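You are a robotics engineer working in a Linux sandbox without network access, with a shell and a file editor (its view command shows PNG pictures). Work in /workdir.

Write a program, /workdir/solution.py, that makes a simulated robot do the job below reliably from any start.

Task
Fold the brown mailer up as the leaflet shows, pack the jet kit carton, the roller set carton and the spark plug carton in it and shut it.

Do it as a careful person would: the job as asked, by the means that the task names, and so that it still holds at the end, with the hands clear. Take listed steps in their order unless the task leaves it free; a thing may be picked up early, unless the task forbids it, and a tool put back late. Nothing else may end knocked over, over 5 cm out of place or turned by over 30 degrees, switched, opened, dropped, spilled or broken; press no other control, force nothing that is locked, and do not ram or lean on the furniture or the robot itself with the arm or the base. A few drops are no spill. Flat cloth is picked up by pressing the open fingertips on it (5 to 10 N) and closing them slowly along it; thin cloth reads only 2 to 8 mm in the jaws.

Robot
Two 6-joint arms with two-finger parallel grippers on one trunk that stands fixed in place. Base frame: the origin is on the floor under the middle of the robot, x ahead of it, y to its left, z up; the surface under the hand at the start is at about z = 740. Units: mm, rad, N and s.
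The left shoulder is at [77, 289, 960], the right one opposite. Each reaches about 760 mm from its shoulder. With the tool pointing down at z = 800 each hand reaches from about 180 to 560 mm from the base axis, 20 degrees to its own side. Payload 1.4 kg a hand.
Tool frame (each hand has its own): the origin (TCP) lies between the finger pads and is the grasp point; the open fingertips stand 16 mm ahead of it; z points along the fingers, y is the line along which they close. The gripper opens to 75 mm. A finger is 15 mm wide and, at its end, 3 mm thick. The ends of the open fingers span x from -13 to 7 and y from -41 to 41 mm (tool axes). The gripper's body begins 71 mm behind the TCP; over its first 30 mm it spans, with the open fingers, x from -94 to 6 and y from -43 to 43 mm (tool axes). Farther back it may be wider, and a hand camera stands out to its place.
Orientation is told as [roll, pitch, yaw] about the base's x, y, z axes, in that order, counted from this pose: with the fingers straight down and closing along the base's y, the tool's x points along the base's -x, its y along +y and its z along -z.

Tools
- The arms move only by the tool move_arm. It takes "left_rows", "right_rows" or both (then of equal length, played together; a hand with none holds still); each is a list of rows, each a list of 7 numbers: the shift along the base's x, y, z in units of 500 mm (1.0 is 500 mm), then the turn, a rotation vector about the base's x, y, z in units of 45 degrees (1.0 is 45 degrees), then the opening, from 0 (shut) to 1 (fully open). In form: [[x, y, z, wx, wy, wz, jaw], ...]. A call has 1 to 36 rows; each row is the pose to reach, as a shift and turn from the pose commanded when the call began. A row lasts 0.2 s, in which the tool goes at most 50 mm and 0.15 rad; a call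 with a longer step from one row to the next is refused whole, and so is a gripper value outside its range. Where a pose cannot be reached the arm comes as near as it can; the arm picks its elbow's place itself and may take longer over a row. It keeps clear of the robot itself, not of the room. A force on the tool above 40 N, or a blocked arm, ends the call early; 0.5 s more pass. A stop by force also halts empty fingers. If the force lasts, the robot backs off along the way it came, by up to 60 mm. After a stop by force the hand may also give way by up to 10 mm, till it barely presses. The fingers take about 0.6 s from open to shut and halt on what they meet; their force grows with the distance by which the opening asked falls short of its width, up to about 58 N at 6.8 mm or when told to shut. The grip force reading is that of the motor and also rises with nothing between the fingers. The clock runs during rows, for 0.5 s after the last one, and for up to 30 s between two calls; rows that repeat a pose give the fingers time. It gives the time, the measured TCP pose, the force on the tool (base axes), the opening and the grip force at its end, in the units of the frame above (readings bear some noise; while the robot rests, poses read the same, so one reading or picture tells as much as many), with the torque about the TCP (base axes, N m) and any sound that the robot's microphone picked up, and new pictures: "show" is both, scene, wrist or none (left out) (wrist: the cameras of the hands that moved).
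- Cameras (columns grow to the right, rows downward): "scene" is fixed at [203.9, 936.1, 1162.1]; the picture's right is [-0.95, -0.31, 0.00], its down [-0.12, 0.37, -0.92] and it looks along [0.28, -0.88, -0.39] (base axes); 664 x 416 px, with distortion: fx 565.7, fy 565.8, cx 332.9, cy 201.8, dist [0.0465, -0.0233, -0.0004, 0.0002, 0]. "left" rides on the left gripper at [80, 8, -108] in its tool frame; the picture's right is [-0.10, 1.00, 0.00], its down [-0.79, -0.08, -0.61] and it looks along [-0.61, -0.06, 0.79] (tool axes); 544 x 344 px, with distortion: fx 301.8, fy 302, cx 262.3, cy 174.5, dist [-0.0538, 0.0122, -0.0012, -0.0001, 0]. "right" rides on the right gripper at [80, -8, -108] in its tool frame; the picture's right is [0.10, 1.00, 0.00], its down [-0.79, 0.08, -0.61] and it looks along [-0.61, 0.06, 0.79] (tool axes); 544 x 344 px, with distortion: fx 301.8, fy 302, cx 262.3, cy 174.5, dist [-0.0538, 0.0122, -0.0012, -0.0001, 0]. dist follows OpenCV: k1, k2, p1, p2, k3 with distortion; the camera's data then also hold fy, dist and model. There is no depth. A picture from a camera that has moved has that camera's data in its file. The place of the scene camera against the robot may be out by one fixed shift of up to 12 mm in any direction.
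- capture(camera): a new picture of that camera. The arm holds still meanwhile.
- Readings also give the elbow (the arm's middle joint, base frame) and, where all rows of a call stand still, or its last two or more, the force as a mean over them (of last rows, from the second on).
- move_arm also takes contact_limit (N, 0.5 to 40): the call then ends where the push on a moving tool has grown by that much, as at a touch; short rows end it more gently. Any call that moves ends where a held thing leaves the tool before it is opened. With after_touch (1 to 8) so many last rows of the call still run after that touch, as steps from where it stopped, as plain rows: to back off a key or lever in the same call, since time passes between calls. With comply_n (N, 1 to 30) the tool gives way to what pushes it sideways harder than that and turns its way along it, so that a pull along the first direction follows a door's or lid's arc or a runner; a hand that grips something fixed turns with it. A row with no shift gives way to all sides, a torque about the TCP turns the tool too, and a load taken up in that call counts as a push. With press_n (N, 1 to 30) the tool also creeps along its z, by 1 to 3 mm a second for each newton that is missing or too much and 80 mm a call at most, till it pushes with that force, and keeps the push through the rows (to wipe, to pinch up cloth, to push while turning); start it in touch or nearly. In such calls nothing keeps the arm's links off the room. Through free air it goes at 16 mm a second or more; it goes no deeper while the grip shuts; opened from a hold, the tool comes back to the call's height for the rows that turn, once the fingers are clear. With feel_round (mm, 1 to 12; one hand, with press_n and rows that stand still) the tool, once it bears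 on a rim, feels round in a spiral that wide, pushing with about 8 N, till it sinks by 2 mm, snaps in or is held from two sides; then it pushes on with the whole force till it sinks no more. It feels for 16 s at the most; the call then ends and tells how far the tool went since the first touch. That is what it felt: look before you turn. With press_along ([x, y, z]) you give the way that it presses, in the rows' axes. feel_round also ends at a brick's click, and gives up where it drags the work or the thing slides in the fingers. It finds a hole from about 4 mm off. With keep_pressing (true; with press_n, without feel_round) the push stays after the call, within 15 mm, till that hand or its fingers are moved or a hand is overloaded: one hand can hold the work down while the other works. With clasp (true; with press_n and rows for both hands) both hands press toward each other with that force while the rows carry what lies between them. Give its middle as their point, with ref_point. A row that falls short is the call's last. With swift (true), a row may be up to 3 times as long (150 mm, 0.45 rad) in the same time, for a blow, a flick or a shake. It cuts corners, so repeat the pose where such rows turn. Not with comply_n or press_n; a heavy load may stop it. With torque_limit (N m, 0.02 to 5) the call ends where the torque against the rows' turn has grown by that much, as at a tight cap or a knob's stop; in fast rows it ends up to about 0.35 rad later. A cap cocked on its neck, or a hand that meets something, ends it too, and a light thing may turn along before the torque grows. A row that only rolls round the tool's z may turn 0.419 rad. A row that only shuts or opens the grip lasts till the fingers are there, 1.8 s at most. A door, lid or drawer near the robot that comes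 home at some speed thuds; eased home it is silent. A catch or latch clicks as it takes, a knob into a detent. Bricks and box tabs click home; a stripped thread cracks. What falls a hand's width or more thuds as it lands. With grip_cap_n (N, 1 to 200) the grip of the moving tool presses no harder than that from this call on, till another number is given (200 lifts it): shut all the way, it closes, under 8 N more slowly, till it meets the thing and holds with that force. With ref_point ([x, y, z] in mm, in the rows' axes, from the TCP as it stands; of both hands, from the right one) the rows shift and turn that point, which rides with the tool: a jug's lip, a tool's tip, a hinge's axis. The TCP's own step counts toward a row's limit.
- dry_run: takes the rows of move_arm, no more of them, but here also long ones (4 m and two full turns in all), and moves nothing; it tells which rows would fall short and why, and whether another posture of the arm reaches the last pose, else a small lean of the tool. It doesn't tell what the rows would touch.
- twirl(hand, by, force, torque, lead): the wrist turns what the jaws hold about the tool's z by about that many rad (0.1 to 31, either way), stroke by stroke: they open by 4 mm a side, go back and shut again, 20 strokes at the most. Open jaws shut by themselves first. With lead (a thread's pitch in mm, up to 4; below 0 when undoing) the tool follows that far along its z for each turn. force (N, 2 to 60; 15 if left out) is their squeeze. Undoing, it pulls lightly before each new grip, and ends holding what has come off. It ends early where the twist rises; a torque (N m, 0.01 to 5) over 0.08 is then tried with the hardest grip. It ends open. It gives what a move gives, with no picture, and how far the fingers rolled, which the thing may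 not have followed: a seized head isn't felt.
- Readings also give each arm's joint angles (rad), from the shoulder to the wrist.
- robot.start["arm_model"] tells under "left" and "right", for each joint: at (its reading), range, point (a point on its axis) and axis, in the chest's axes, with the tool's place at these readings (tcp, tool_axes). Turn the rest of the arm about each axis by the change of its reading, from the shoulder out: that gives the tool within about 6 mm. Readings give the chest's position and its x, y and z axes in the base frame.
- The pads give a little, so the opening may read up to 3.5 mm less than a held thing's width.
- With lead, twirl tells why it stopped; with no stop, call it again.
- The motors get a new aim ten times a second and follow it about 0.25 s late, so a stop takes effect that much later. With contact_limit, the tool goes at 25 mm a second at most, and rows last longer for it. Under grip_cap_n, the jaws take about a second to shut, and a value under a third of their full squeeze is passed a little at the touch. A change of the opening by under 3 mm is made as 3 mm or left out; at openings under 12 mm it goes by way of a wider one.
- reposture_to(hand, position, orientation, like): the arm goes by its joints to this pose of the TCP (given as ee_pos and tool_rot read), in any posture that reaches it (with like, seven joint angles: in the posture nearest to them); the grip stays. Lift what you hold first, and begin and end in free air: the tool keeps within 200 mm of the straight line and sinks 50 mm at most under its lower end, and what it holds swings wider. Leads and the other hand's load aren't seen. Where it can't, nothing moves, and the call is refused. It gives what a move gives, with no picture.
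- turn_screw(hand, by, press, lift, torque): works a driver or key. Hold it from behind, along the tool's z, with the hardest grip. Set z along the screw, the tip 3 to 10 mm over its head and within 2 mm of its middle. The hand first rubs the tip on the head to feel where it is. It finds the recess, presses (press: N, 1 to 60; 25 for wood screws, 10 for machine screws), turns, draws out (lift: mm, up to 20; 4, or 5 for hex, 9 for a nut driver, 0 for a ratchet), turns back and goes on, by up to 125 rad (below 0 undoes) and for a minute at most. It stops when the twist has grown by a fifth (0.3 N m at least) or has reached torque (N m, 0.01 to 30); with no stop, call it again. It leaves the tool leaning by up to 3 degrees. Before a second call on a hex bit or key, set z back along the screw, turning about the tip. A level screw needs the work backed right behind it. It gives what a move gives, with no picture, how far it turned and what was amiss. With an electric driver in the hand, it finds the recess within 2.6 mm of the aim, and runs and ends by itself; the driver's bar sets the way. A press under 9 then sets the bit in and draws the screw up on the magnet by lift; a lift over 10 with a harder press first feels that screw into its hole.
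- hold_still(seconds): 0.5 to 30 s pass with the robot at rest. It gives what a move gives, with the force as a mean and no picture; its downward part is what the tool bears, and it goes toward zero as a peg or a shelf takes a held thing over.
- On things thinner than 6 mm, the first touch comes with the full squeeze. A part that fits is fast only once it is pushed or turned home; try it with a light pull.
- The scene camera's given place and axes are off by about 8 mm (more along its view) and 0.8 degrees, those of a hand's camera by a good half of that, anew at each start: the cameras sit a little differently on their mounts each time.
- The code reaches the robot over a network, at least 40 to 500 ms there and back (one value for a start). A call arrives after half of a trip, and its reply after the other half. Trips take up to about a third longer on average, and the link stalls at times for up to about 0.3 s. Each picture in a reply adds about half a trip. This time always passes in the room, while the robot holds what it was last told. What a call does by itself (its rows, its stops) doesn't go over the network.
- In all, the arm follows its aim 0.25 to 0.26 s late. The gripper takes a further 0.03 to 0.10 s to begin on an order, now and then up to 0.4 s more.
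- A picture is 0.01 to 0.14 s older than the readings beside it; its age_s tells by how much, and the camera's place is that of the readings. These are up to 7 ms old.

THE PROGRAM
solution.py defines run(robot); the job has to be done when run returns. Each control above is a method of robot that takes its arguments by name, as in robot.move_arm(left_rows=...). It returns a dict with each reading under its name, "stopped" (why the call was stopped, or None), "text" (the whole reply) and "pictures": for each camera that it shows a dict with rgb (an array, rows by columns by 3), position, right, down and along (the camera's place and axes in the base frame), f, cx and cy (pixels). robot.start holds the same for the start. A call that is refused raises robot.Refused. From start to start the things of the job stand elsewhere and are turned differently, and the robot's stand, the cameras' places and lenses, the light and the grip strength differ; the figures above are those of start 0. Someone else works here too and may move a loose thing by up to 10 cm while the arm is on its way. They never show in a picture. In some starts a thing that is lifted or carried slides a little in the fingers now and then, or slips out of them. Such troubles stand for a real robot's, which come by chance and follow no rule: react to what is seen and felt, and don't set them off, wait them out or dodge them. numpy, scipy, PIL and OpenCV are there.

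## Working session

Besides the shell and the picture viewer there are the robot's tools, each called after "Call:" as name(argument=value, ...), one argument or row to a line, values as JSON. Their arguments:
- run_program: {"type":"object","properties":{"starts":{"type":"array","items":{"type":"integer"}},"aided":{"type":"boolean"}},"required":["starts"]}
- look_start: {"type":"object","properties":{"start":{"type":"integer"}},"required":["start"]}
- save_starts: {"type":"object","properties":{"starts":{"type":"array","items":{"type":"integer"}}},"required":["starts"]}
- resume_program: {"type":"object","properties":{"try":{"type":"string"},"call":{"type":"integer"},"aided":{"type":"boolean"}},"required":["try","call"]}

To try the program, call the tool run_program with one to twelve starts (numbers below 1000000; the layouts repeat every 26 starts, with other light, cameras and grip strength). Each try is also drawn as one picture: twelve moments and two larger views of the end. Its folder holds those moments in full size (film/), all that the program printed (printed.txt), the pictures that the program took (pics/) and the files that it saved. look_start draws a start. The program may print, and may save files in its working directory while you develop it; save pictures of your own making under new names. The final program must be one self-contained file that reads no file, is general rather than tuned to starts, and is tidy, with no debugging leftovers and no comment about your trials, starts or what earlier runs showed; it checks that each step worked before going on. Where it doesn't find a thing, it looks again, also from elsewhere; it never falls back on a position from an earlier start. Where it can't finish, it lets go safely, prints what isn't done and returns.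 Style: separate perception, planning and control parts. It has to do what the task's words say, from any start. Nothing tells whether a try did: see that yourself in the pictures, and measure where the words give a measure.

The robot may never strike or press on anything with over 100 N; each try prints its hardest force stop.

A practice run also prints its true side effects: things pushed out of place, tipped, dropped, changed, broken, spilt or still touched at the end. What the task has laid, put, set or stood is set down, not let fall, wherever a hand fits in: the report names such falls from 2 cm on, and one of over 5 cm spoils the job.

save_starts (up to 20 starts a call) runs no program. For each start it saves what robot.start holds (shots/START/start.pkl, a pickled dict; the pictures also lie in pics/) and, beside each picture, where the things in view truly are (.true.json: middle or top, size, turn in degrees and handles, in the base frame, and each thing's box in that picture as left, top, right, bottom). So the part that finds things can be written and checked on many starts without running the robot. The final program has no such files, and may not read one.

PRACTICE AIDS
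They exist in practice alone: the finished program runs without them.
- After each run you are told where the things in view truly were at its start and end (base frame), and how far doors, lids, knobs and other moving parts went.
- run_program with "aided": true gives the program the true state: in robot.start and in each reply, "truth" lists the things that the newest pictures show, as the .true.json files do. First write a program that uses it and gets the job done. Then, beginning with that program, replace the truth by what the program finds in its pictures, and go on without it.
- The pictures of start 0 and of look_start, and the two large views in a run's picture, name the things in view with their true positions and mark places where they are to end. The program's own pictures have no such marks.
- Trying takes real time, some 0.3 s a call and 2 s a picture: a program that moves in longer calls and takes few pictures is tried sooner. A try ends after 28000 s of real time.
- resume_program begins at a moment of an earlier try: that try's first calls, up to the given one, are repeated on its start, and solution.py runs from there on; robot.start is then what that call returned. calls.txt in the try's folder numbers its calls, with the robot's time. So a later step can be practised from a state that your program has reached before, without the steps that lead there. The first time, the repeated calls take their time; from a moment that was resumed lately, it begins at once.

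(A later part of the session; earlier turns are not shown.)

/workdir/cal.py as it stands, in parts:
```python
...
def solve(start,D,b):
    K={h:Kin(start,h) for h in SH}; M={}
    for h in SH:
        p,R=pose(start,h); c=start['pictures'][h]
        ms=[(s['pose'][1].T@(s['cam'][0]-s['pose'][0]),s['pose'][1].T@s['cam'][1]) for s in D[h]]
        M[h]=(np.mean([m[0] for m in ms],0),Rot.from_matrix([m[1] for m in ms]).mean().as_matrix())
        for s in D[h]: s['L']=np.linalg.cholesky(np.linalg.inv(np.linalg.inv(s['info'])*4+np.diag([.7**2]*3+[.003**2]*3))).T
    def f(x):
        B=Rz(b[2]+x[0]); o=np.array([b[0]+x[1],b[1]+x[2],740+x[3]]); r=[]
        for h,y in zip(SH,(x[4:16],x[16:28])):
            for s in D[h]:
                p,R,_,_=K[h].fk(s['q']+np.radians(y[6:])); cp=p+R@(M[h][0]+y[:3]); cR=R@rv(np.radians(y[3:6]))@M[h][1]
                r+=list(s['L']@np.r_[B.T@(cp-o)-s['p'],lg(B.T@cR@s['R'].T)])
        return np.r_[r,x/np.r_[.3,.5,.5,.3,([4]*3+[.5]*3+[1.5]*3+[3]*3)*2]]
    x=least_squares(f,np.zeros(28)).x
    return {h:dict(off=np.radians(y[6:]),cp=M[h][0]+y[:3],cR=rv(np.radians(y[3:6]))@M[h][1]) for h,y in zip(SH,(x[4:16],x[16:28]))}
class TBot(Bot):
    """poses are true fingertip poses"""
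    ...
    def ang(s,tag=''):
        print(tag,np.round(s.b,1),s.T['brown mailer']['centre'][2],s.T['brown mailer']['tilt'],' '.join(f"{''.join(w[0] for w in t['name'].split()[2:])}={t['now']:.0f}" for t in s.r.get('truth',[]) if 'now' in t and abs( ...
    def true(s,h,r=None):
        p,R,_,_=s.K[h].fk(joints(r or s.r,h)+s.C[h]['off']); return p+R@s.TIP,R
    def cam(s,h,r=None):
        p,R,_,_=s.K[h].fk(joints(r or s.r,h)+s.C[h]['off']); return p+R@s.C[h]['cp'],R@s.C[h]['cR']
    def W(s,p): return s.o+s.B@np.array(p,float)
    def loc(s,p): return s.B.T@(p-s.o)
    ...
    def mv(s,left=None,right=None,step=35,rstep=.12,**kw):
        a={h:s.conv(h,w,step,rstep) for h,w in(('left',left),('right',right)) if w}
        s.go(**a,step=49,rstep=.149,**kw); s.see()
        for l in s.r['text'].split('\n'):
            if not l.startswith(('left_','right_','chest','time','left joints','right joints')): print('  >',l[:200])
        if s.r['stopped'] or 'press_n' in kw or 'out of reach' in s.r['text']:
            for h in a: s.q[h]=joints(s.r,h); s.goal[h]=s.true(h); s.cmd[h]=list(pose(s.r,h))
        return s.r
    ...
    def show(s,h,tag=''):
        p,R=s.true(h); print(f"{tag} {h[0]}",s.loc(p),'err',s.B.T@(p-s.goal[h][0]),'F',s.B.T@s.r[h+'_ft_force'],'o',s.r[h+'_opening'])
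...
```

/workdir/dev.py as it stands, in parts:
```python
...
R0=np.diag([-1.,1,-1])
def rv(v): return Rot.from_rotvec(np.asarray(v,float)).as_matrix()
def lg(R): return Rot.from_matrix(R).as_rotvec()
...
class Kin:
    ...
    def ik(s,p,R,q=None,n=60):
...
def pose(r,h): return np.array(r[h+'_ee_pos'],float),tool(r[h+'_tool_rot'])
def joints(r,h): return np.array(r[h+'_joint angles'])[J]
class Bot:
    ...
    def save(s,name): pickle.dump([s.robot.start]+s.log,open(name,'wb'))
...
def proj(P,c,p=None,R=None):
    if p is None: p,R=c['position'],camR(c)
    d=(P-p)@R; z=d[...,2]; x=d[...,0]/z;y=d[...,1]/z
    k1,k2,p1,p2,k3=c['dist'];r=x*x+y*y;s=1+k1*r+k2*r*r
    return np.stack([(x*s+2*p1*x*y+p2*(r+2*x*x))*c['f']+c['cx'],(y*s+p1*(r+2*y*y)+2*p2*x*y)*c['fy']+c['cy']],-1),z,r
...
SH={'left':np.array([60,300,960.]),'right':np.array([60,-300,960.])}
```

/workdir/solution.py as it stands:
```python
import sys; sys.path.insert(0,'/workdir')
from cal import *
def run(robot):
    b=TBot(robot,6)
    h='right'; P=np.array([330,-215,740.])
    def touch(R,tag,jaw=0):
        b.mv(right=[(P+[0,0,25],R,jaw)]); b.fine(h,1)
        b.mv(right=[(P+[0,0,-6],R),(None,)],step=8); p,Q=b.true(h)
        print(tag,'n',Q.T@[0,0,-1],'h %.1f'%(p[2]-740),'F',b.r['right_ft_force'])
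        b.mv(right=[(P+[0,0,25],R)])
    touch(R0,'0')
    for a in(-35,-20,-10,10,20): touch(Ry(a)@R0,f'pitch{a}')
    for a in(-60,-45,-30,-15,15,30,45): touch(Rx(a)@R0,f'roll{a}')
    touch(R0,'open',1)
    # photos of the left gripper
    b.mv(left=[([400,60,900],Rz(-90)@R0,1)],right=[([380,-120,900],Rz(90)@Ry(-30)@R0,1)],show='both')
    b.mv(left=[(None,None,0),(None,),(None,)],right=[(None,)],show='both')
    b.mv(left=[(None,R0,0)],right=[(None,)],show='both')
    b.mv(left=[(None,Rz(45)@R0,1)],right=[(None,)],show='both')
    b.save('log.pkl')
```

Call:
run_program(
  starts=[6],
  aided=true,
)

```text
start 6: the program crashed; ended at 0 s after 0 calls; force stops 0; side effects: none; picture: runs/005_start6/film.png
truly, at the start (base frame, mm): brown mailer middle [373.0, 85.0, 741.0], turned -98.0 degrees; jet kit carton middle [424.0, 412.0, 748.0], turned 46.0 degrees; brown mailer inside top [377.0, 85.0, 743.0], turned -98.0 degrees; roller set carton middle [499.0, -298.0, 749.0], turned 95.0 degrees; spark plug carton middle [353.0, -313.0, 750.0], turned 102.0 degrees; brown mailer right inner wall middle [344.0, -132.0, 741.0], turned to 0.0 degrees (shut 90.0, open 0.0); brown mailer front wall middle [276.0, 98.0, 741.0], turned to 0.0 degrees (shut 90.0, open 0.0); brown mailer right wall top middle [349.0, -93.0, 741.0], turned to 0.0 degrees (shut 90.0, open 0.0); brown mailer right outer wall middle [355.0, -53.0, 741.0], turned to 0.0 degrees (shut 90.0, open 0.0); brown mailer right front ear middle [260.0, -28.0, 741.0], turned to -0.0 degrees (shut 90.0, open 0.0); brown mailer left front ear middle [295.0, 225.0, 741.0], turned to -0.0 degrees (shut 90.0, open 0.0); brown mailer left outer wall middle [392.0, 224.0, 741.0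], turned to 0.0 degrees (shut 90.0, open 0.0); brown mailer right back ear middle [452.0, -54.0, 741.0], turned to 0.0 degrees (shut 90.0, open 0.0); brown mailer back wall middle [471.0, 72.0, 741.0], turned to -0.0 degrees (shut 90.0, open 0.0); brown mailer left wall top middle [397.0, 264.0, 741.0], turned to 0.0 degrees (shut 90.0, open 0.0); brown mailer left back ear middle [486.0, 199.0, 741.0], turned to 0.0 degrees (shut 90.0, open 0.0)
truly, at the end (base frame, mm): brown mailer middle [373.0, 85.0, 741.0], turned -98.0 degrees; jet kit carton middle [424.0, 412.0, 748.0], turned 46.0 degrees; brown mailer inside top [377.0, 85.0, 743.0], turned -98.0 degrees; roller set carton middle [499.0, -298.0, 749.0], turned 95.0 degrees; spark plug carton middle [353.0, -313.0, 750.0], turned 102.0 degrees; brown mailer right inner wall middle [344.0, -132.0, 741.0], turned to 0.0 degrees (shut 90.0, open 0.0); brown mailer front wall middle [276.0, 98.0, 741.0], turned to 0.0 degrees (shut 90.0, open 0.0); brown mailer right wall top middle [349.0, -93.0, 741.0], turned to 0.0 degrees (shut 90.0, open 0.0); brown mailer right outer wall middle [355.0, -53.0, 741.0], turned to 0.0 degrees (shut 90.0, open 0.0); brown mailer right front ear middle [260.0, -28.0, 741.0], turned to -0.0 degrees (shut 90.0, open 0.0); brown mailer left front ear middle [295.0, 225.0, 741.0], turned to -0.0 degrees (shut 90.0, open 0.0); brown mailer left outer wall middle [392.0, 224.0, 741.0], turned to 0.0 degrees (shut 90.0, open 0.0); brown mailer right back ear middle [452.0, -54.0, 741.0], turned to 0.0 degrees (shut 90.0, open 0.0); brown mailer back wall middle [471.0, 72.0, 741.0], turned to -0.0 degrees (shut 90.0, open 0.0); brown mailer left wall top middle [397.0, 264.0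, 741.0], turned to 0.0 degrees (shut 90.0, open 0.0); brown mailer left back ear middle [486.0, 199.0, 741.0], turned to 0.0 degrees (shut 90.0, open 0.0)
truly, parts that move: brown mailer right inner wall turns from 90 (shut) to 0 (open) degrees: 0 at the start, 0 to 0 on the way, 0 at the end; brown mailer front wall turns from 90 (shut) to 0 (open) degrees: 0 at the start, 0 to 0 on the way, 0 at the end; brown mailer right wall top turns from 90 (shut) to 0 (open) degrees: 0 at the start, 0 to 0 on the way, 0 at the end; brown mailer right outer wall turns from 90 (shut) to 0 (open) degrees: 0 at the start, 0 to 0 on the way, 0 at the end; brown mailer right front ear turns from 90 (shut) to 0 (open) degrees: -0 at the start, -0 to -0 on the way, -0 at the end; brown mailer left front ear turns from 90 (shut) to 0 (open) degrees: -0 at the start, -0 to -0 on the way, -0 at the end; brown mailer left outer wall turns from 90 (shut) to 0 (open) degrees: 0 at the start, 0 to 0 on the way, 0 at the end; brown mailer right back ear turns from 90 (shut) to 0 (open) degrees: 0 at the start, 0 to 0 on the way, 0 at the end
Traceback (most recent call last):
  File "solution.py", line 4, in run
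    b=TBot(robot,6)
  File "/workdir/cal.py", line 24, in __init__
    s.C,st=pickle.load(open(f'/workdir/tmp/cal{n}.pkl','rb')); s.K={h:Kin(st,h) for h in SH}
                       ~~~~^^^^^^^^^^^^^^^^^^^^^^^^^^^^^^^^^
FileNotFoundError: [Errno 2] No such file or directory: '/workdir/tmp/cal6.pkl'
```

```bash
cd /workdir && sed -i "s/        p,R=pose(start,h); c=start\['pictures'\]\[h\]//" cal.py && python3 cal.py | grep '^\[\[' ; cat > mock.py <<'E'
"""kinematics-only stand-in: python3 mock.py RUN [CALL]"""
import sys,copy
from dev import *
class Mock:
    class Refused(Exception): pass
    def __init__(s,start,first):
        s.start=start; s.r=dict(start); s.K={h:Kin(first,h) for h in SH}; s.c={h:pose(start,h) for h in SH}; s.n=0
    def move_arm(s,left_rows=None,right_rows=None,**kw):
        r=dict(s.r); r['text']=''; r['stopped']=None; s.n+=1
        for h,rows in(('left',left_rows),('right',right_rows)):
            if not rows: continue
            assert 1<=len(rows)<=36
            p0,Q0=s.c[h]; q=joints(r,h); pp,RR=p0,Q0
            for w in rows:
                p=p0+500*np.array(w[:3]); R=rv(np.array(w[3:6])*np.pi/4)@Q0
                assert np.linalg.norm(p-pp)<=50 and np.linalg.norm(lg(R@RR.T))<=.15 and 0<=w[6]<=1
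                q,e=s.K[h].ik(p,R,q); pp,RR=p,R
                if e>3: r['text']+=f'{h} MOCK out of reach {e:.0f} {q}\n'
            s.c[h]=(p,R); r[h+'_ee_pos']=p; r[h+'_tool_rot']=Rot.from_matrix(R@R0).as_euler('xyz')
            r[h+'_joint angles']=np.insert(q,2,0); r[h+'_opening']=75*w[6]
        r['time']+=.5+.2*len(left_rows or right_rows); s.r=r; return r
    def capture(s,camera): return s.r
    def hold_still(s,seconds): return s.r
if __name__=='__main__':
    import runpy,io,contextlib
    L=pickle.load(open(f'runs/{sys.argv[1]}/log.pkl','rb')); st=L[int(sys.argv[2]) if len(sys.argv)>2 else 0]
    first=L[0] if 'arm_model' in L[0] else pickle.load(open(f"shots/{sys.argv[1].split('start')[1]}/start.pkl",'rb'))
    m=Mock(st,first); f=io.StringIO(); os.chdir('tmp')
    with contextlib.redirect_stdout(f): runpy.run_path('../solution.py')['run'](m)
    print('\n'.join([l for l in f.getvalue().split('\n') if 'IK!' in l or 'MOCK' in l][:12])); print('mock ok',m.n,'calls')
E
python3 mock.py 004_start6
```

```text
[[-2.4, 0.4, 2.6, -0.2, -0.3, 0.0], [-0.6, -0.7, 0.6, -0.3, 0.0, 0.1], [-0.9, 0.5, -3.1, 0.2, 0.5, -0.1], [-0.6, -0.1, 0.7, -0.4, 0.0, 0.2], [1.7, 1.8, -1.2, 0.2, 0.2, 0.4], [0.0, 0.9, -0.3, -0.1, 0.1, -0.1], [0.1, 0.1, 0.5, 0.2, 0.0, -0.1]]
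[[0.4, -0.9, 0.9, 0.0, 0.2, -0.2], [0.3, 0.2, 2.0, 0.1, -0.4, 0.4], [0.1, 1.0, 1.7, 0.4, 0.3, 0.0], [-0.3, -1.0, -4.0, -0.5, 0.2, 0.1], [0.1, 0.3, -1.2, -0.0, 0.3, -0.1], [-1.7, -1.4, 1.1, -0.2, -0.3, 0.5], [-0.9, 0.2, 1.0, -0.0, -0.4, -0.4]]
[[-1.0, 0.7, 0.5, -0.1, 0.3, 0.2], [1.2, 0.9, -1.8, 0.3, 0.1, 0.1], [0.3, 0.7, 0.9, -0.2, -0.1, 0.3], [-1.9, -0.4, -1.6, 0.3, 0.2, -0.1], [1.1, -0.7, -1.7, -0.1, 0.1, 0.1], [0.5, -0.1, -2.9, 0.2, -0.1, -0.3], [0.4, -1.4, 0.8, 0.1, -0.3, -0.1]]
[[0.1, -0.4, -0.9, -0.1, -0.2, 0.3], [0.1, -1.4, -1.7, -0.3, 0.1, -0.6], [1.2, -0.4, 1.3, 0.3, -0.2, -0.3], [1.0, 1.2, 1.2, -0.3, -0.4, -0.1], [0.7, -0.9, 0.8, -0.3, 0.2, 0.2], [0.5, 1.2, 0.5, -0.2, -0.4, -0.1], [0.0, -1.6, -0.1, 0.2, 0.4, -0.0]]

mock ok 46 calls
```

Call:
run_program(
  starts=[6],
  aided=true,
)

```text
start 6: the program ran to its end; ended at 77 s after 57 calls; force stops 0; side effects: none; picture: runs/006_start6/film.png
truly, at the start (base frame, mm): brown mailer middle [373.0, 85.0, 741.0], turned -98.0 degrees; jet kit carton middle [424.0, 412.0, 748.0], turned 46.0 degrees; brown mailer inside top [377.0, 85.0, 743.0], turned -98.0 degrees; roller set carton middle [499.0, -298.0, 749.0], turned 95.0 degrees; spark plug carton middle [353.0, -313.0, 750.0], turned 102.0 degrees; brown mailer right inner wall middle [344.0, -132.0, 741.0], turned to 0.0 degrees (shut 90.0, open 0.0); brown mailer front wall middle [276.0, 98.0, 741.0], turned to 0.0 degrees (shut 90.0, open 0.0); brown mailer right wall top middle [349.0, -93.0, 741.0], turned to 0.0 degrees (shut 90.0, open 0.0); brown mailer right outer wall middle [355.0, -53.0, 741.0], turned to 0.0 degrees (shut 90.0, open 0.0); brown mailer right front ear middle [260.0, -28.0, 741.0], turned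 to -0.0 degrees (shut 90.0, open 0.0); brown mailer left front ear middle [295.0, 225.0, 741.0], turned to -0.0 degrees (shut 90.0, open 0.0); brown mailer left outer wall middle [392.0, 224.0, 741.0], turned to 0.0 degrees (shut 90.0, open 0.0); brown mailer right back ear middle [452.0, -54.0, 741.0], turned to 0.0 degrees (shut 90.0, open 0.0); brown mailer back wall middle [471.0, 72.0, 741.0], turned to -0.0 degrees (shut 90.0, open 0.0); brown mailer left wall top middle [397.0, 264.0, 741.0], turned to 0.0 degrees (shut 90.0, open 0.0); brown mailer left back ear middle [486.0, 199.0, 741.0], turned to 0.0 degrees (shut 90.0, open 0.0)
truly, at the end (base frame, mm): brown mailer middle [373.0, 85.0, 741.0], turned -98.0 degrees; jet kit carton middle [424.0, 412.0, 748.0], turned 46.0 degrees; brown mailer inside top [377.0, 85.0, 743.0], turned -98.0 degrees; roller set carton middle [499.0, -298.0, 749.0], turned 95.0 degrees; spark plug carton middle [353.0, -313.0, 750.0], turned 102.0 degrees; brown mailer right inner wall middle [344.0, -132.0, 741.0], turned to 0.0 degrees (shut 90.0, open 0.0); brown mailer right wall top middle [349.0, -93.0, 741.0], turned to 0.0 degrees (shut 90.0, open 0.0); brown mailer back wall middle [471.0, 72.0, 741.0], turned to -0.0 degrees (shut 90.0, open 0.0); brown mailer right outer wall middle [355.0, -53.0, 741.0], turned to 0.0 degrees (shut 90.0, open 0.0); brown mailer right back ear middle [452.0, -54.0, 741.0], turned to 0.0 degrees (shut 90.0, open 0.0); brown mailer front wall middle [276.0, 98.0, 741.0], turned to 0.0 degrees (shut 90.0, open 0.0); brown mailer right front ear middle [260.0, -28.0, 741.0], turned to -0.0 degrees (shut 90.0, open 0.0); brown mailer left outer wall middle [392.0, 224.0, 741.0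], turned to 0.0 degrees (shut 90.0, open 0.0); brown mailer left back ear middle [486.0, 199.0, 741.0], turned to 0.0 degrees (shut 90.0, open 0.0); brown mailer lid middle [566.0, 59.0, 741.0], turned to -0.0 degrees (shut 90.0, open 0.0); brown mailer right lid wing middle [550.0, -59.0, 741.0], turned to 0.0 degrees (shut 90.0, open 0.0)
truly, parts that move: brown mailer right inner wall turns from 90 (shut) to 0 (open) degrees: 0 at the start, 0 to 0 on the way, 0 at the end; brown mailer front wall turns from 90 (shut) to 0 (open) degrees: 0 at the start, 0 to 0 on the way, 0 at the end; brown mailer right wall top turns from 90 (shut) to 0 (open) degrees: 0 at the start, 0 to 0 on the way, 0 at the end; brown mailer right outer wall turns from 90 (shut) to 0 (open) degrees: 0 at the start, 0 to 0 on the way, 0 at the end; brown mailer right front ear turns from 90 (shut) to 0 (open) degrees: -0 at the start, -0 to -0 on the way, -0 at the end; brown mailer left front ear turns from 90 (shut) to 0 (open) degrees: -0 at the start, -0 to -0 on the way, -0 at the end; brown mailer left outer wall turns from 90 (shut) to 0 (open) degrees: 0 at the start, 0 to 0 on the way, 0 at the end; brown mailer right back ear turns from 90 (shut) to 0 (open) degrees: 0 at the start, 0 to 0 on the way, 0 at the end
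0 n [-0. -0.  1.] h -3.1 F [0.5, 0.2, 4.9]
pitch-35 n [0.58 0.   0.81] h 0.0 F [-5.5, -1.9, 14.0]
pitch-20 n [0.35 0.   0.94] h -1.1 F [-2.5, -0.6, 10.0]
pitch-10 n [ 0.17 -0.    0.98] h -2.4 F [-0.9, -1.4, 6.9]
pitch10 n [-0.17 -0.    0.99] h -2.2 F [-2.2, -0.2, 6.1]
pitch20 n [-0.34 -0.    0.94] h 0.0 F [-1.1, -0.7, 4.8]
roll-60 n [-0.01  0.87  0.49] h 1.8 F [-1.2, -1.2, 2.9]
roll-45 n [-0.    0.71  0.71] h 0.4 F [0.2, 0.8, 2.6]
roll-30 n [0.01 0.49 0.87] h -0.7 F [-1.2, -0.1, 3.2]
roll-15 n [0.01 0.26 0.97] h -2.1 F [-0.5, 0.0, 1.8]
roll15 n [ 0.01 -0.26  0.96] h -3.0 F [-0.8, -0.5, 2.8]
roll30 n [-0.   -0.51  0.86] h -2.7 F [-1.5, -1.0, 4.3]
roll45 n [-0.01 -0.71  0.7 ] h -1.6 F [-1.8, 0.1, 3.0]
open n [ 0.   -0.01  1.  ] h -2.7 F [0.3, 0.4, 4.0]
```

```bash
cd /workdir && cat > tmp/t5.py <<'E'
import sys; sys.path.insert(0,'/workdir')
from cal import *
L=pickle.load(open('runs/006_start6/log.pkl','rb'))
class F: start=L[0]
b=TBot(F,6)
rs=[r for r in L[1:] if r.get('pictures')]
ims=[]
for r in rs:
    p,R=b.true('left',r); cp,cR=b.cam('right',r); c=r['pictures']['right']
    print(b.true('left',r)[0],cp)
    ims.append(c['rgb'][:,:,::-1])
cv2.imwrite('tmp/a.png',cv2.resize(np.vstack([np.hstack(ims[:2]),np.hstack(ims[2:4])]),None,fx=1.5,fy=1.5,interpolation=cv2.INTER_CUBIC))
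E
python3 tmp/t5.py
```

```text
[399.82  60.68 900.7 ] [ 388.39 -252.97  968.05]
[399.72  59.63 900.51] [ 388.39 -252.97  968.05]
[399.26  59.09 898.11] [ 388.26 -252.98  968.04]
[399.43  59.43 897.46] [ 388.39 -252.97  968.05]
```

View /workdir/tmp/a.png

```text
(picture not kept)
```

```bash
cd /workdir
cat > tmp/t6.py <<'E'
import sys; sys.path.insert(0,'/workdir')
from cal import *
L=pickle.load(open('runs/006_start6/log.pkl','rb'))
class F: start=L[0]
b=TBot(F,6)
rs=[r for r in L[1:] if r.get('pictures')]
def view(c,cp,cR,f,a,bb,s=.25):
    A,Bv=np.meshgrid(np.arange(*a,s),np.arange(*bb,s)); uv,z,r=proj(f(A,Bv),c,cp,cR)
    im=cv2.remap(c['rgb'][:,:,::-1].copy(),uv[...,0].astype('f4'),uv[...,1].astype('f4'),cv2.INTER_CUBIC)
    im=(255*(im/255.)**.6).astype('u1')
    for x in range(int(a[0]/10)*10,a[1],10): cv2.line(im,(int((x-a[0])/s),0),(int((x-a[0])/s),999),(0,200,200) if x else (0,0,255),1); cv2.putText(im,str(x),(int((x-a[0])/s),10),0,.35,(0,0,255))
    for x in range(int(bb[0]/10)*10,bb[1],10): cv2.line(im,(0,int((x-bb[0])/s)),(999,int((x-bb[0])/s)),(0,200,200) if x else (0,0,255),1); cv2.putText(im,str(x),(0,int((x-bb[0])/s)),0,.35,(0,0,255))
    return im
ims=[]
c=rs[0]['pictures']['right']; C=b.C['right']
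ims.append(view(c,C['cp'],C['cR'],lambda A,B:np.dstack([A,0*A+37.5,B]),(-100,25),(-90,30)))
c=rs[0]['pictures']['left']; C=b.C['left']
ims.append(view(c,C['cp'],C['cR'],lambda A,B:np.dstack([A,0*A-37.5,B]),(-100,25),(-90,30)))
ims.append(view(c,C['cp'],C['cR'],lambda A,B:np.dstack([0*A+6,A,B]),(-80,45),(-90,30)))
for r,f in((rs[0],lambda A,B:np.dstack([0*A-5,A,B])),(rs[1],lambda A,B:np.dstack([0*A-5,A,B])),(rs[2],lambda A,B:np.dstack([A-40,0*A,B]))):
    p,R=b.true('left',r); p=p-R@b.TIP; cp,cR=b.cam('right',r)
    ims.append(view(r['pictures']['right'],R.T@(cp-p),R.T@cR,f,(-60,65),(-90,30)))
cv2.imwrite('tmp/a.png',np.vstack([np.hstack(ims[:3]),np.hstack(ims[3:])]))
print(b.C)
E
python3 tmp/t6.py | cut -c1-200 | head -12
```

```text
{'left': {'off': array([-0.01, -0.01,  0.03, -0.03, -0.01,  0.09]), 'cp': array([  73.65,    9.92, -105.64]), 'cR': array([[-0.09, -0.79, -0.61],
       [ 1.  , -0.07, -0.06],
       [ 0.  , -0.61,  0.79]])}, 'right': {'off': array([ 0.01,  0.  ,  0.01, -0.03,  0.02, -0.01]), 'cp': array([  80.76,   -7.48, -109.52]), 'cR': array([[ 0.1 , -0.78, -0.61],
       [ 1.  ,  0.07,  0.06],
       [-0.  , -0.62,  0.79]])}}
```

View /workdir/tmp/a.png

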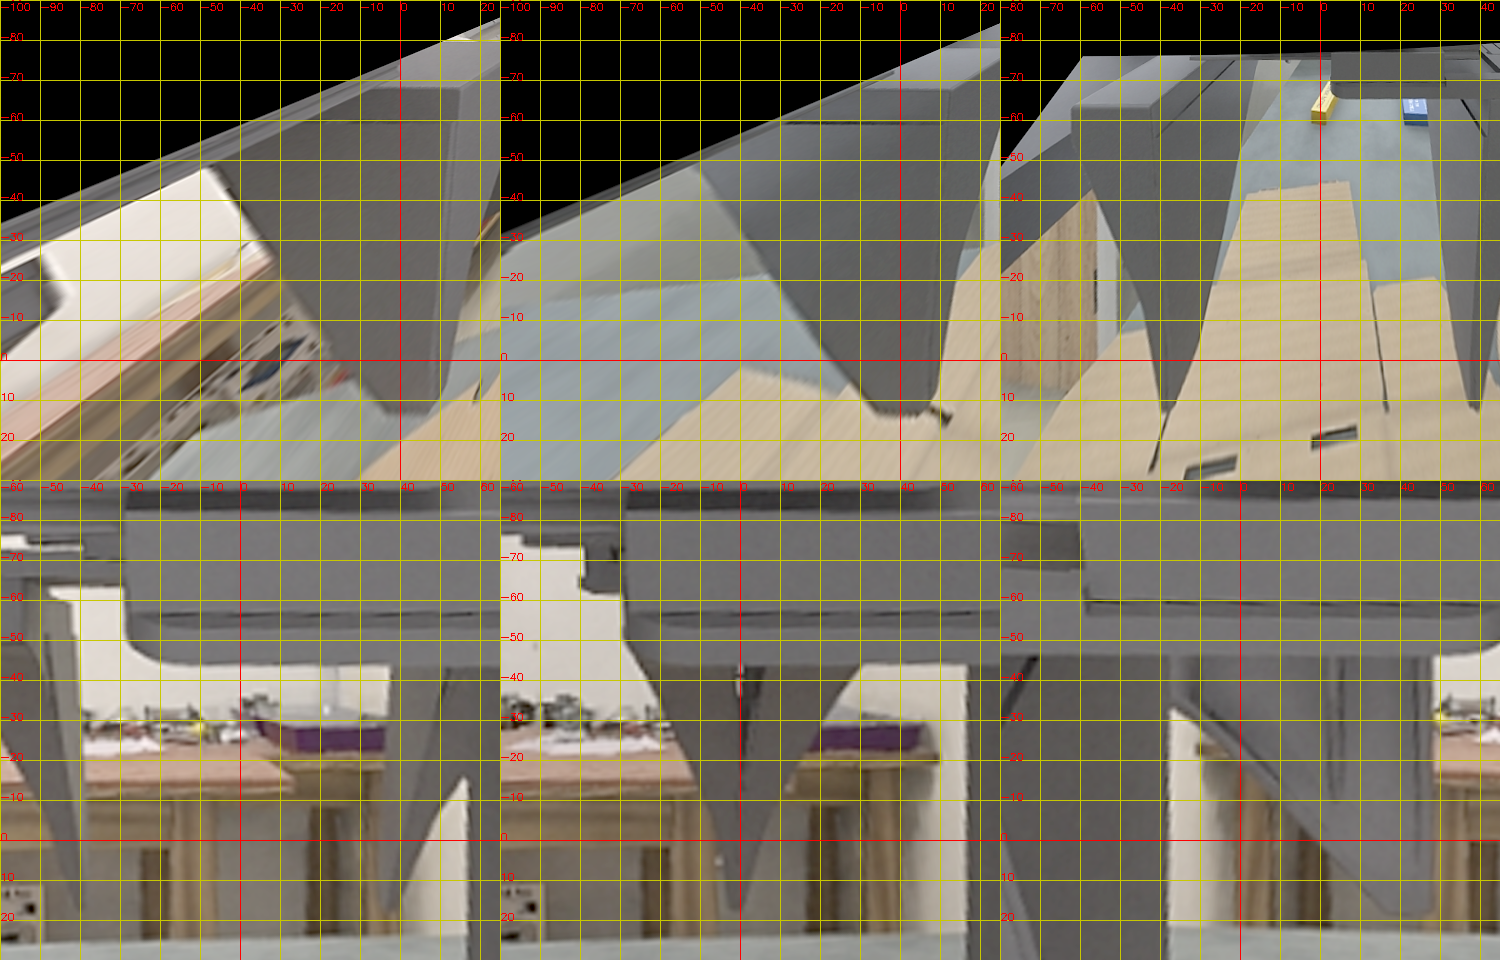

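```bash
cd /workdir
cat >> cal.py <<'E'
def ori(yaw,du=0,dv=0): return rv(np.radians([-dv,du,0]))@Rz(yaw)@R0
E
python3 - <<'E'
s=open('/workdir/cal.py').read()
i=s.index("if __name__"); j=s.index("def ori")
open('/workdir/cal.py','w').write(s[:i]+s[j:]+s[i:j])
E
cat > solution.py <<'E'
import sys; sys.path.insert(0,'/workdir')
from cal import *
def run(robot):
    b=TBot(robot,6); B=b.B.copy(); o=b.o.copy(); W=lambda *p:o+B@np.array(p,float)
    RL=B@ori(0,0,30); RR=B@ori(90,-30,-20)
    b.mv(left=[(W(15,70,40),RL,0)],right=[(W(-145,-50,40),RR,0)],show='both')
    b.mv(left=[(W(15,70,-10),)],right=[(W(-145,-50,-5),)],step=10); b.show('left'); b.show('right')
    z=b.loc(b.true('right')[0])[2]
    b.mv(right=[(W(-145,-50,z-1.5),),(W(-129,-50,z-1.5),)],step=4); b.show('right'); b.ang()
    def arcp(a,r,t=0):
        a=np.radians(a); return W(-61.5-r*np.cos(a)-t*np.sin(a),-50,z+r*np.sin(a)-t*np.cos(a))
    for a in(5,10,20,35,50):
        b.mv(right=[(arcp(a,67),)],step=5,show='both' if a==20 else 'none'); b.show('right',a); b.ang()
    for a in(70,90):
        b.mv(right=[(arcp(a,60,5),B@ori(90,-45,-20))],step=8,show='both' if a==90 else 'none'); b.show('right',a); b.ang()
    for a in(70,50,30):
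        b.mv(right=[(arcp(a,60,5),)],step=8); b.show('right',a); b.ang()
    b.save('log.pkl')
E
python3 mock.py 004_start6
```

```text
mock ok 13 calls
```

Call:
run_program(
  starts=[6],
  aided=true,
)

```text
start 6: the program ran to its end; ended at 19 s after 13 calls; force stops 0; side effects: spares box is still touched; picture: runs/007_start6/film.png
truly, at the start (base frame, mm): brown mailer middle [373.0, 85.0, 741.0], turned -98.0 degrees; jet kit carton middle [424.0, 412.0, 748.0], turned 46.0 degrees; brown mailer inside top [377.0, 85.0, 743.0], turned -98.0 degrees; roller set carton middle [499.0, -298.0, 749.0], turned 95.0 degrees; spark plug carton middle [353.0, -313.0, 750.0], turned 102.0 degrees; brown mailer right inner wall middle [344.0, -132.0, 741.0], turned to 0.0 degrees (shut 90.0, open 0.0); brown mailer front wall middle [276.0, 98.0, 741.0], turned to 0.0 degrees (shut 90.0, open 0.0); brown mailer right wall top middle [349.0, -93.0, 741.0], turned to 0.0 degrees (shut 90.0, open 0.0); brown mailer right outer wall middle [355.0, -53.0, 741.0], turned to 0.0 degrees (shut 90.0, open 0.0); brown mailer right front ear middle [260.0, -28.0, 741.0], turned to -0.0 degrees (shut 90.0, open 0.0); brown mailer left front ear middle [295.0, 225.0, 741.0], turned to -0.0 degrees (shut 90.0, open 0.0); brown mailer left outer wall middle [392.0, 224.0, 741.0], turned to 0.0 degrees (shut 90.0, open 0.0); brown mailer right back ear middle [452.0, -54.0, 741.0], turned to 0.0 degrees (shut 90.0, open 0.0); brown mailer back wall middle [471.0, 72.0, 741.0], turned to -0.0 degrees (shut 90.0, open 0.0); brown mailer left wall top middle [397.0, 264.0, 741.0], turned to 0.0 degrees (shut 90.0, open 0.0); brown mailer left back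 ear middle [486.0, 199.0, 741.0], turned to 0.0 degrees (shut 90.0, open 0.0)
truly, at the end (base frame, mm): brown mailer middle [373.0, 85.0, 741.0], turned -98.0 degrees; jet kit carton middle [424.0, 412.0, 748.0], turned 46.0 degrees; brown mailer inside top [377.0, 85.0, 743.0], turned -98.0 degrees; roller set carton middle [499.0, -298.0, 749.0], turned 95.0 degrees; spark plug carton middle [353.0, -313.0, 750.0], turned 102.0 degrees; brown mailer left outer wall middle [392.0, 224.0, 741.0], turned to 0.0 degrees (shut 90.0, open 0.0); brown mailer left back ear middle [486.0, 199.0, 741.0], turned to 0.0 degrees (shut 90.0, open 0.0); brown mailer left wall top middle [397.0, 263.0, 741.0], turned to 0.0 degrees (shut 90.0, open 0.0); brown mailer front wall middle [276.0, 98.0, 742.0], turned to 0.0 degrees (shut 90.0, open 0.0); brown mailer back wall middle [471.0, 72.0, 741.0], turned to -0.0 degrees (shut 90.0, open 0.0); brown mailer right front ear middle [260.0, -28.0, 742.0], turned to 0.0 degrees (shut 90.0, open 0.0); brown mailer left front ear middle [295.0, 225.0, 742.0], turned to -0.0 degrees (shut 90.0, open 0.0); brown mailer left inner wall middle [403.0, 302.0, 741.0], turned to -0.0 degrees (shut 90.0, open 0.0); brown mailer right outer wall middle [355.0, -54.0, 742.0], turned to 0.0 degrees (shut 90.0, open 0.0); brown mailer left lid wing middle [582.0, 178.0, 741.0], turned to 0.0 degrees (shut 90.0, open 0.0); brown mailer lid middle [566.0, 59.0, 741.0], turned to 0.0 degrees (shut 90.0, open 0.0)
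truly, parts that move: brown mailer right inner wall turns from 90 (shut) to 0 (open) degrees: 0 at the start, 0 to 0 on the way, 0 at the end; brown mailer front wall turns from 90 (shut) to 0 (open) degrees: 0 at the start, 0 to 0 on the way, 0 at the end; brown mailer right wall top turns from 90 (shut) to 0 (open) degrees: 0 at the start, 0 to 0 on the way, -0 at the end; brown mailer right outer wall turns from 90 (shut) to 0 (open) degrees: 0 at the start, 0 to 0 on the way, 0 at the end; brown mailer right front ear turns from 90 (shut) to 0 (open) degrees: -0 at the start, -0 to -0 on the way, 0 at the end; brown mailer left front ear turns from 90 (shut) to 0 (open) degrees: -0 at the start, -0 to -0 on the way, -0 at the end; brown mailer left outer wall turns from 90 (shut) to 0 (open) degrees: 0 at the start, 0 to 0 on the way, 0 at the end; brown mailer right back ear turns from 90 (shut) to 0 (open) degrees: 0 at the start, 0 to 0 on the way, 0 at the end
  > right hand out of reach, approached as far as the arm can: row 10 (row 10: the arm would meet the robot's body; short by 7.0 mm and 0.052 rad)
  > right hand out of reach, approached as far as the arm can: row 6 (row 6: the arm would meet the robot's body; short by 12.0 mm and 0.0 rad)
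 l [15.89 68.77  1.65] err [0. 0. 0.] F [-2.78  1.13  6.  ] o 0.0
 r [-129.3   -77.74   43.14] err [0. 0. 0.] F [-0.14 -0.42 -0.8 ] o 0.0
  > right hand out of reach, approached as far as the arm can: row 1 (row 1: the arm would meet the robot's body; short by 4.0 mm and 0.0 rad)
 r [-129.3   -77.74   43.14] err [0. 0. 0.] F [-0.57 -0.28  0.5 ] o 0.0
 [373.   85.   -7.9] 741.0 0 
5 r [-128.08  -49.46   48.76] err [ 0.17  0.54 -0.22] F [ 0.3  -2.89 -0.3 ] o 0.0
 [373.   85.   -7.9] 741.0 0 
10 r [-127.23  -49.13   51.89] err [ 0.25  0.87 -2.89] F [ 0.57  0.28 -0.5 ] o 0.0
 [373.   85.   -7.9] 741.0 0 
20 r [-125.23  -50.26   61.06] err [-0.78 -0.26 -5.  ] F [-0.75  0.3   0.2 ] o 0.0
 [373.   85.   -7.9] 741.0 0 
35 r [-116.03  -49.96   77.79] err [ 0.48 -0.23 -3.78] F [ 1.35  1.19 -2.6 ] o 0.0
 [373.   85.   -7.8] 741.0 0 
50 r [-104.93  -50.8    89.87] err [-0.25 -1.05 -4.6 ] F [ 0.05  0.41 -1.  ] o 0.0
 [373.   85.   -7.8] 741.0 0 
70 r [-86.9  -49.16  95.65] err [-0.06  0.63 -2.17] F [0.2  0.03 0.9 ] o 0.0
 [373.   85.   -7.8] 741.0 0 
90 r [-66.57 -51.93  98.92] err [ 0.05 -2.09 -4.23] F [-0.25  0.37 -1.6 ] o 0.0
 [373.   85.   -7.8] 741.0 0 
70 r [-86.28 -46.72  98.45] err [0.56 3.08 0.63] F [0.82 0.62 1.  ] o 0.0
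 [373.   85.   -7.8] 741.0 0 
50 r [-103.8   -46.79   86.18] err [0.21 2.97 0.29] F [ 0.45 -1.05  0.7 ] o 0.0
 [373.   85.   -7.8] 741.0 0 
  > right hand out of reach, approached as far as the arm can: row 2 (row 2: the arm would meet the robot's body; short by 6.0 mm and 0.0 rad)
30 r [-108.25  -47.25   79.63] err [0. 0. 0.] F [ 1.22 -3.06  0.6 ] o 0.0
 [373.   85.   -7.8] 741.0 0
```

```bash
cd /workdir && cat > film.py <<'E'
import sys,glob,cv2,numpy as np,pickle
# film.py RUN [idx,...] [crop x0,y0,x1,y1] [scale] : montage of film frames;  RUN:cam for program pictures
run=sys.argv[1]
if ':' in run:
    run,cam=run.split(':'); fs=sorted(sum([glob.glob(f'runs/{run}/pics/*_{c}.png') for c in cam.split(',')],[]))
else: fs=sorted(glob.glob(f'runs/{run}/film/*.png'))
idx=[int(i) for i in sys.argv[2].split(',')] if len(sys.argv)>2 and sys.argv[2]!='all' else range(len(fs))
ims=[]
for i in idx:
    im=cv2.imread(fs[i])
    if len(sys.argv)>3 and sys.argv[3]!='-':
        a=list(map(int,sys.argv[3].split(','))); im=im[a[1]:a[3],a[0]:a[2]]
    k=float(sys.argv[4]) if len(sys.argv)>4 else 1
    im=cv2.resize(im,None,fx=k,fy=k,interpolation=cv2.INTER_CUBIC if k>1 else cv2.INTER_AREA)
    if ims: im=cv2.resize(im,ims[0].shape[1::-1])
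    cv2.putText(im,fs[i].split('/')[-1][:-4],(3,14),0,.5,(0,0,255),1); ims.append(im)
n=max(1,min(len(ims),1700//ims[0].shape[1]))
while len(ims)%n: ims.append(0*ims[0])
cv2.imwrite('tmp/a.png',np.vstack([np.hstack(ims[i:i+n]) for i in range(0,len(ims),n)]))
E
python3 film.py 007_start6 3,11
```

```text
(no output)
```

View /workdir/tmp/a.png

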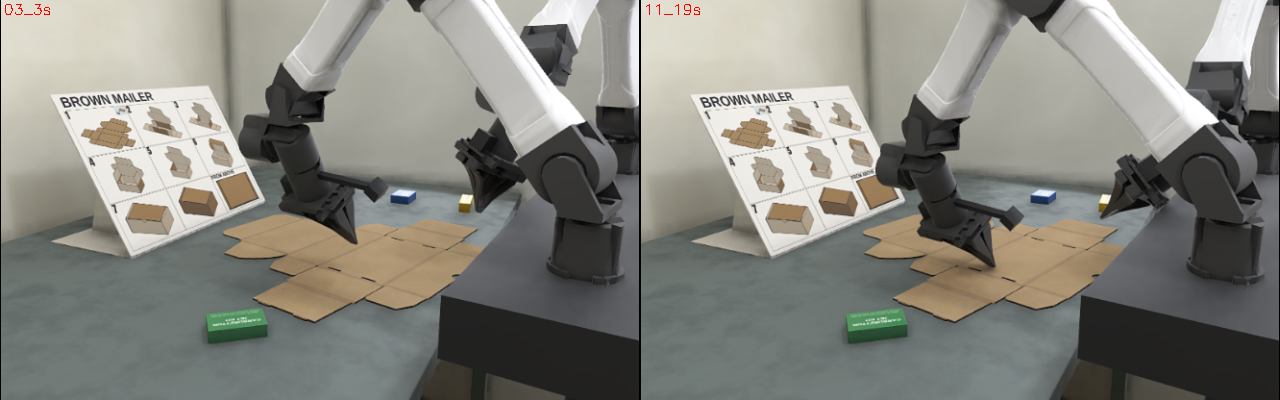

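```bash
cd /workdir && cat > solution.py <<'E'
import sys; sys.path.insert(0,'/workdir')
from cal import *
def run(robot):
    b=TBot(robot,6); B=b.B.copy(); o=b.o.copy(); W=lambda *p:o+B@np.array(p,float)
    if hasattr(robot,'dry_run'):
        r=robot.dry_run(right_rows=[[-.03*i,.02*i,-.03*i,0,0,0,1] for i in range(1,12)]); print(r)
    RL=B@ori(0,-10,30); RR=B@ori(0,0,-35)
    b.mv(left=[(W(95,10,40),RL,0)],right=[(W(92,-168,40),RR,0)],show='both')
    b.mv(left=[(W(95,10,-12),)],right=[(W(92,-168,-6),)],step=10); b.show('left'); b.show('right')
    z=b.loc(b.true('right')[0])[2]
    b.mv(right=[(W(92,-168,z-1.5),),(W(92,-152,z-1.5),)],step=4); b.show('right'); b.ang()
    def arcp(a,r,t=0):
        a=np.radians(a); return W(92,-100-r*np.cos(a)-t*np.sin(a),z+r*np.sin(a)-t*np.cos(a))
    for a in(5,10,20,35,50):
        b.mv(right=[(arcp(a,52),)],step=5,show='both' if a==20 else 'none'); b.show('right',a); b.ang()
    for a in(70,90):
        b.mv(right=[(arcp(a,45,5),B@ori(0,0,-50))],step=8,show='both' if a==90 else 'none'); b.show('right',a); b.ang()
    for a in(70,50,30):
        b.mv(right=[(arcp(a,45,5),)],step=8); b.show('right',a); b.ang()
    b.save('log.pkl')
E
python3 mock.py 004_start6
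```

```text
mock ok 13 calls
```

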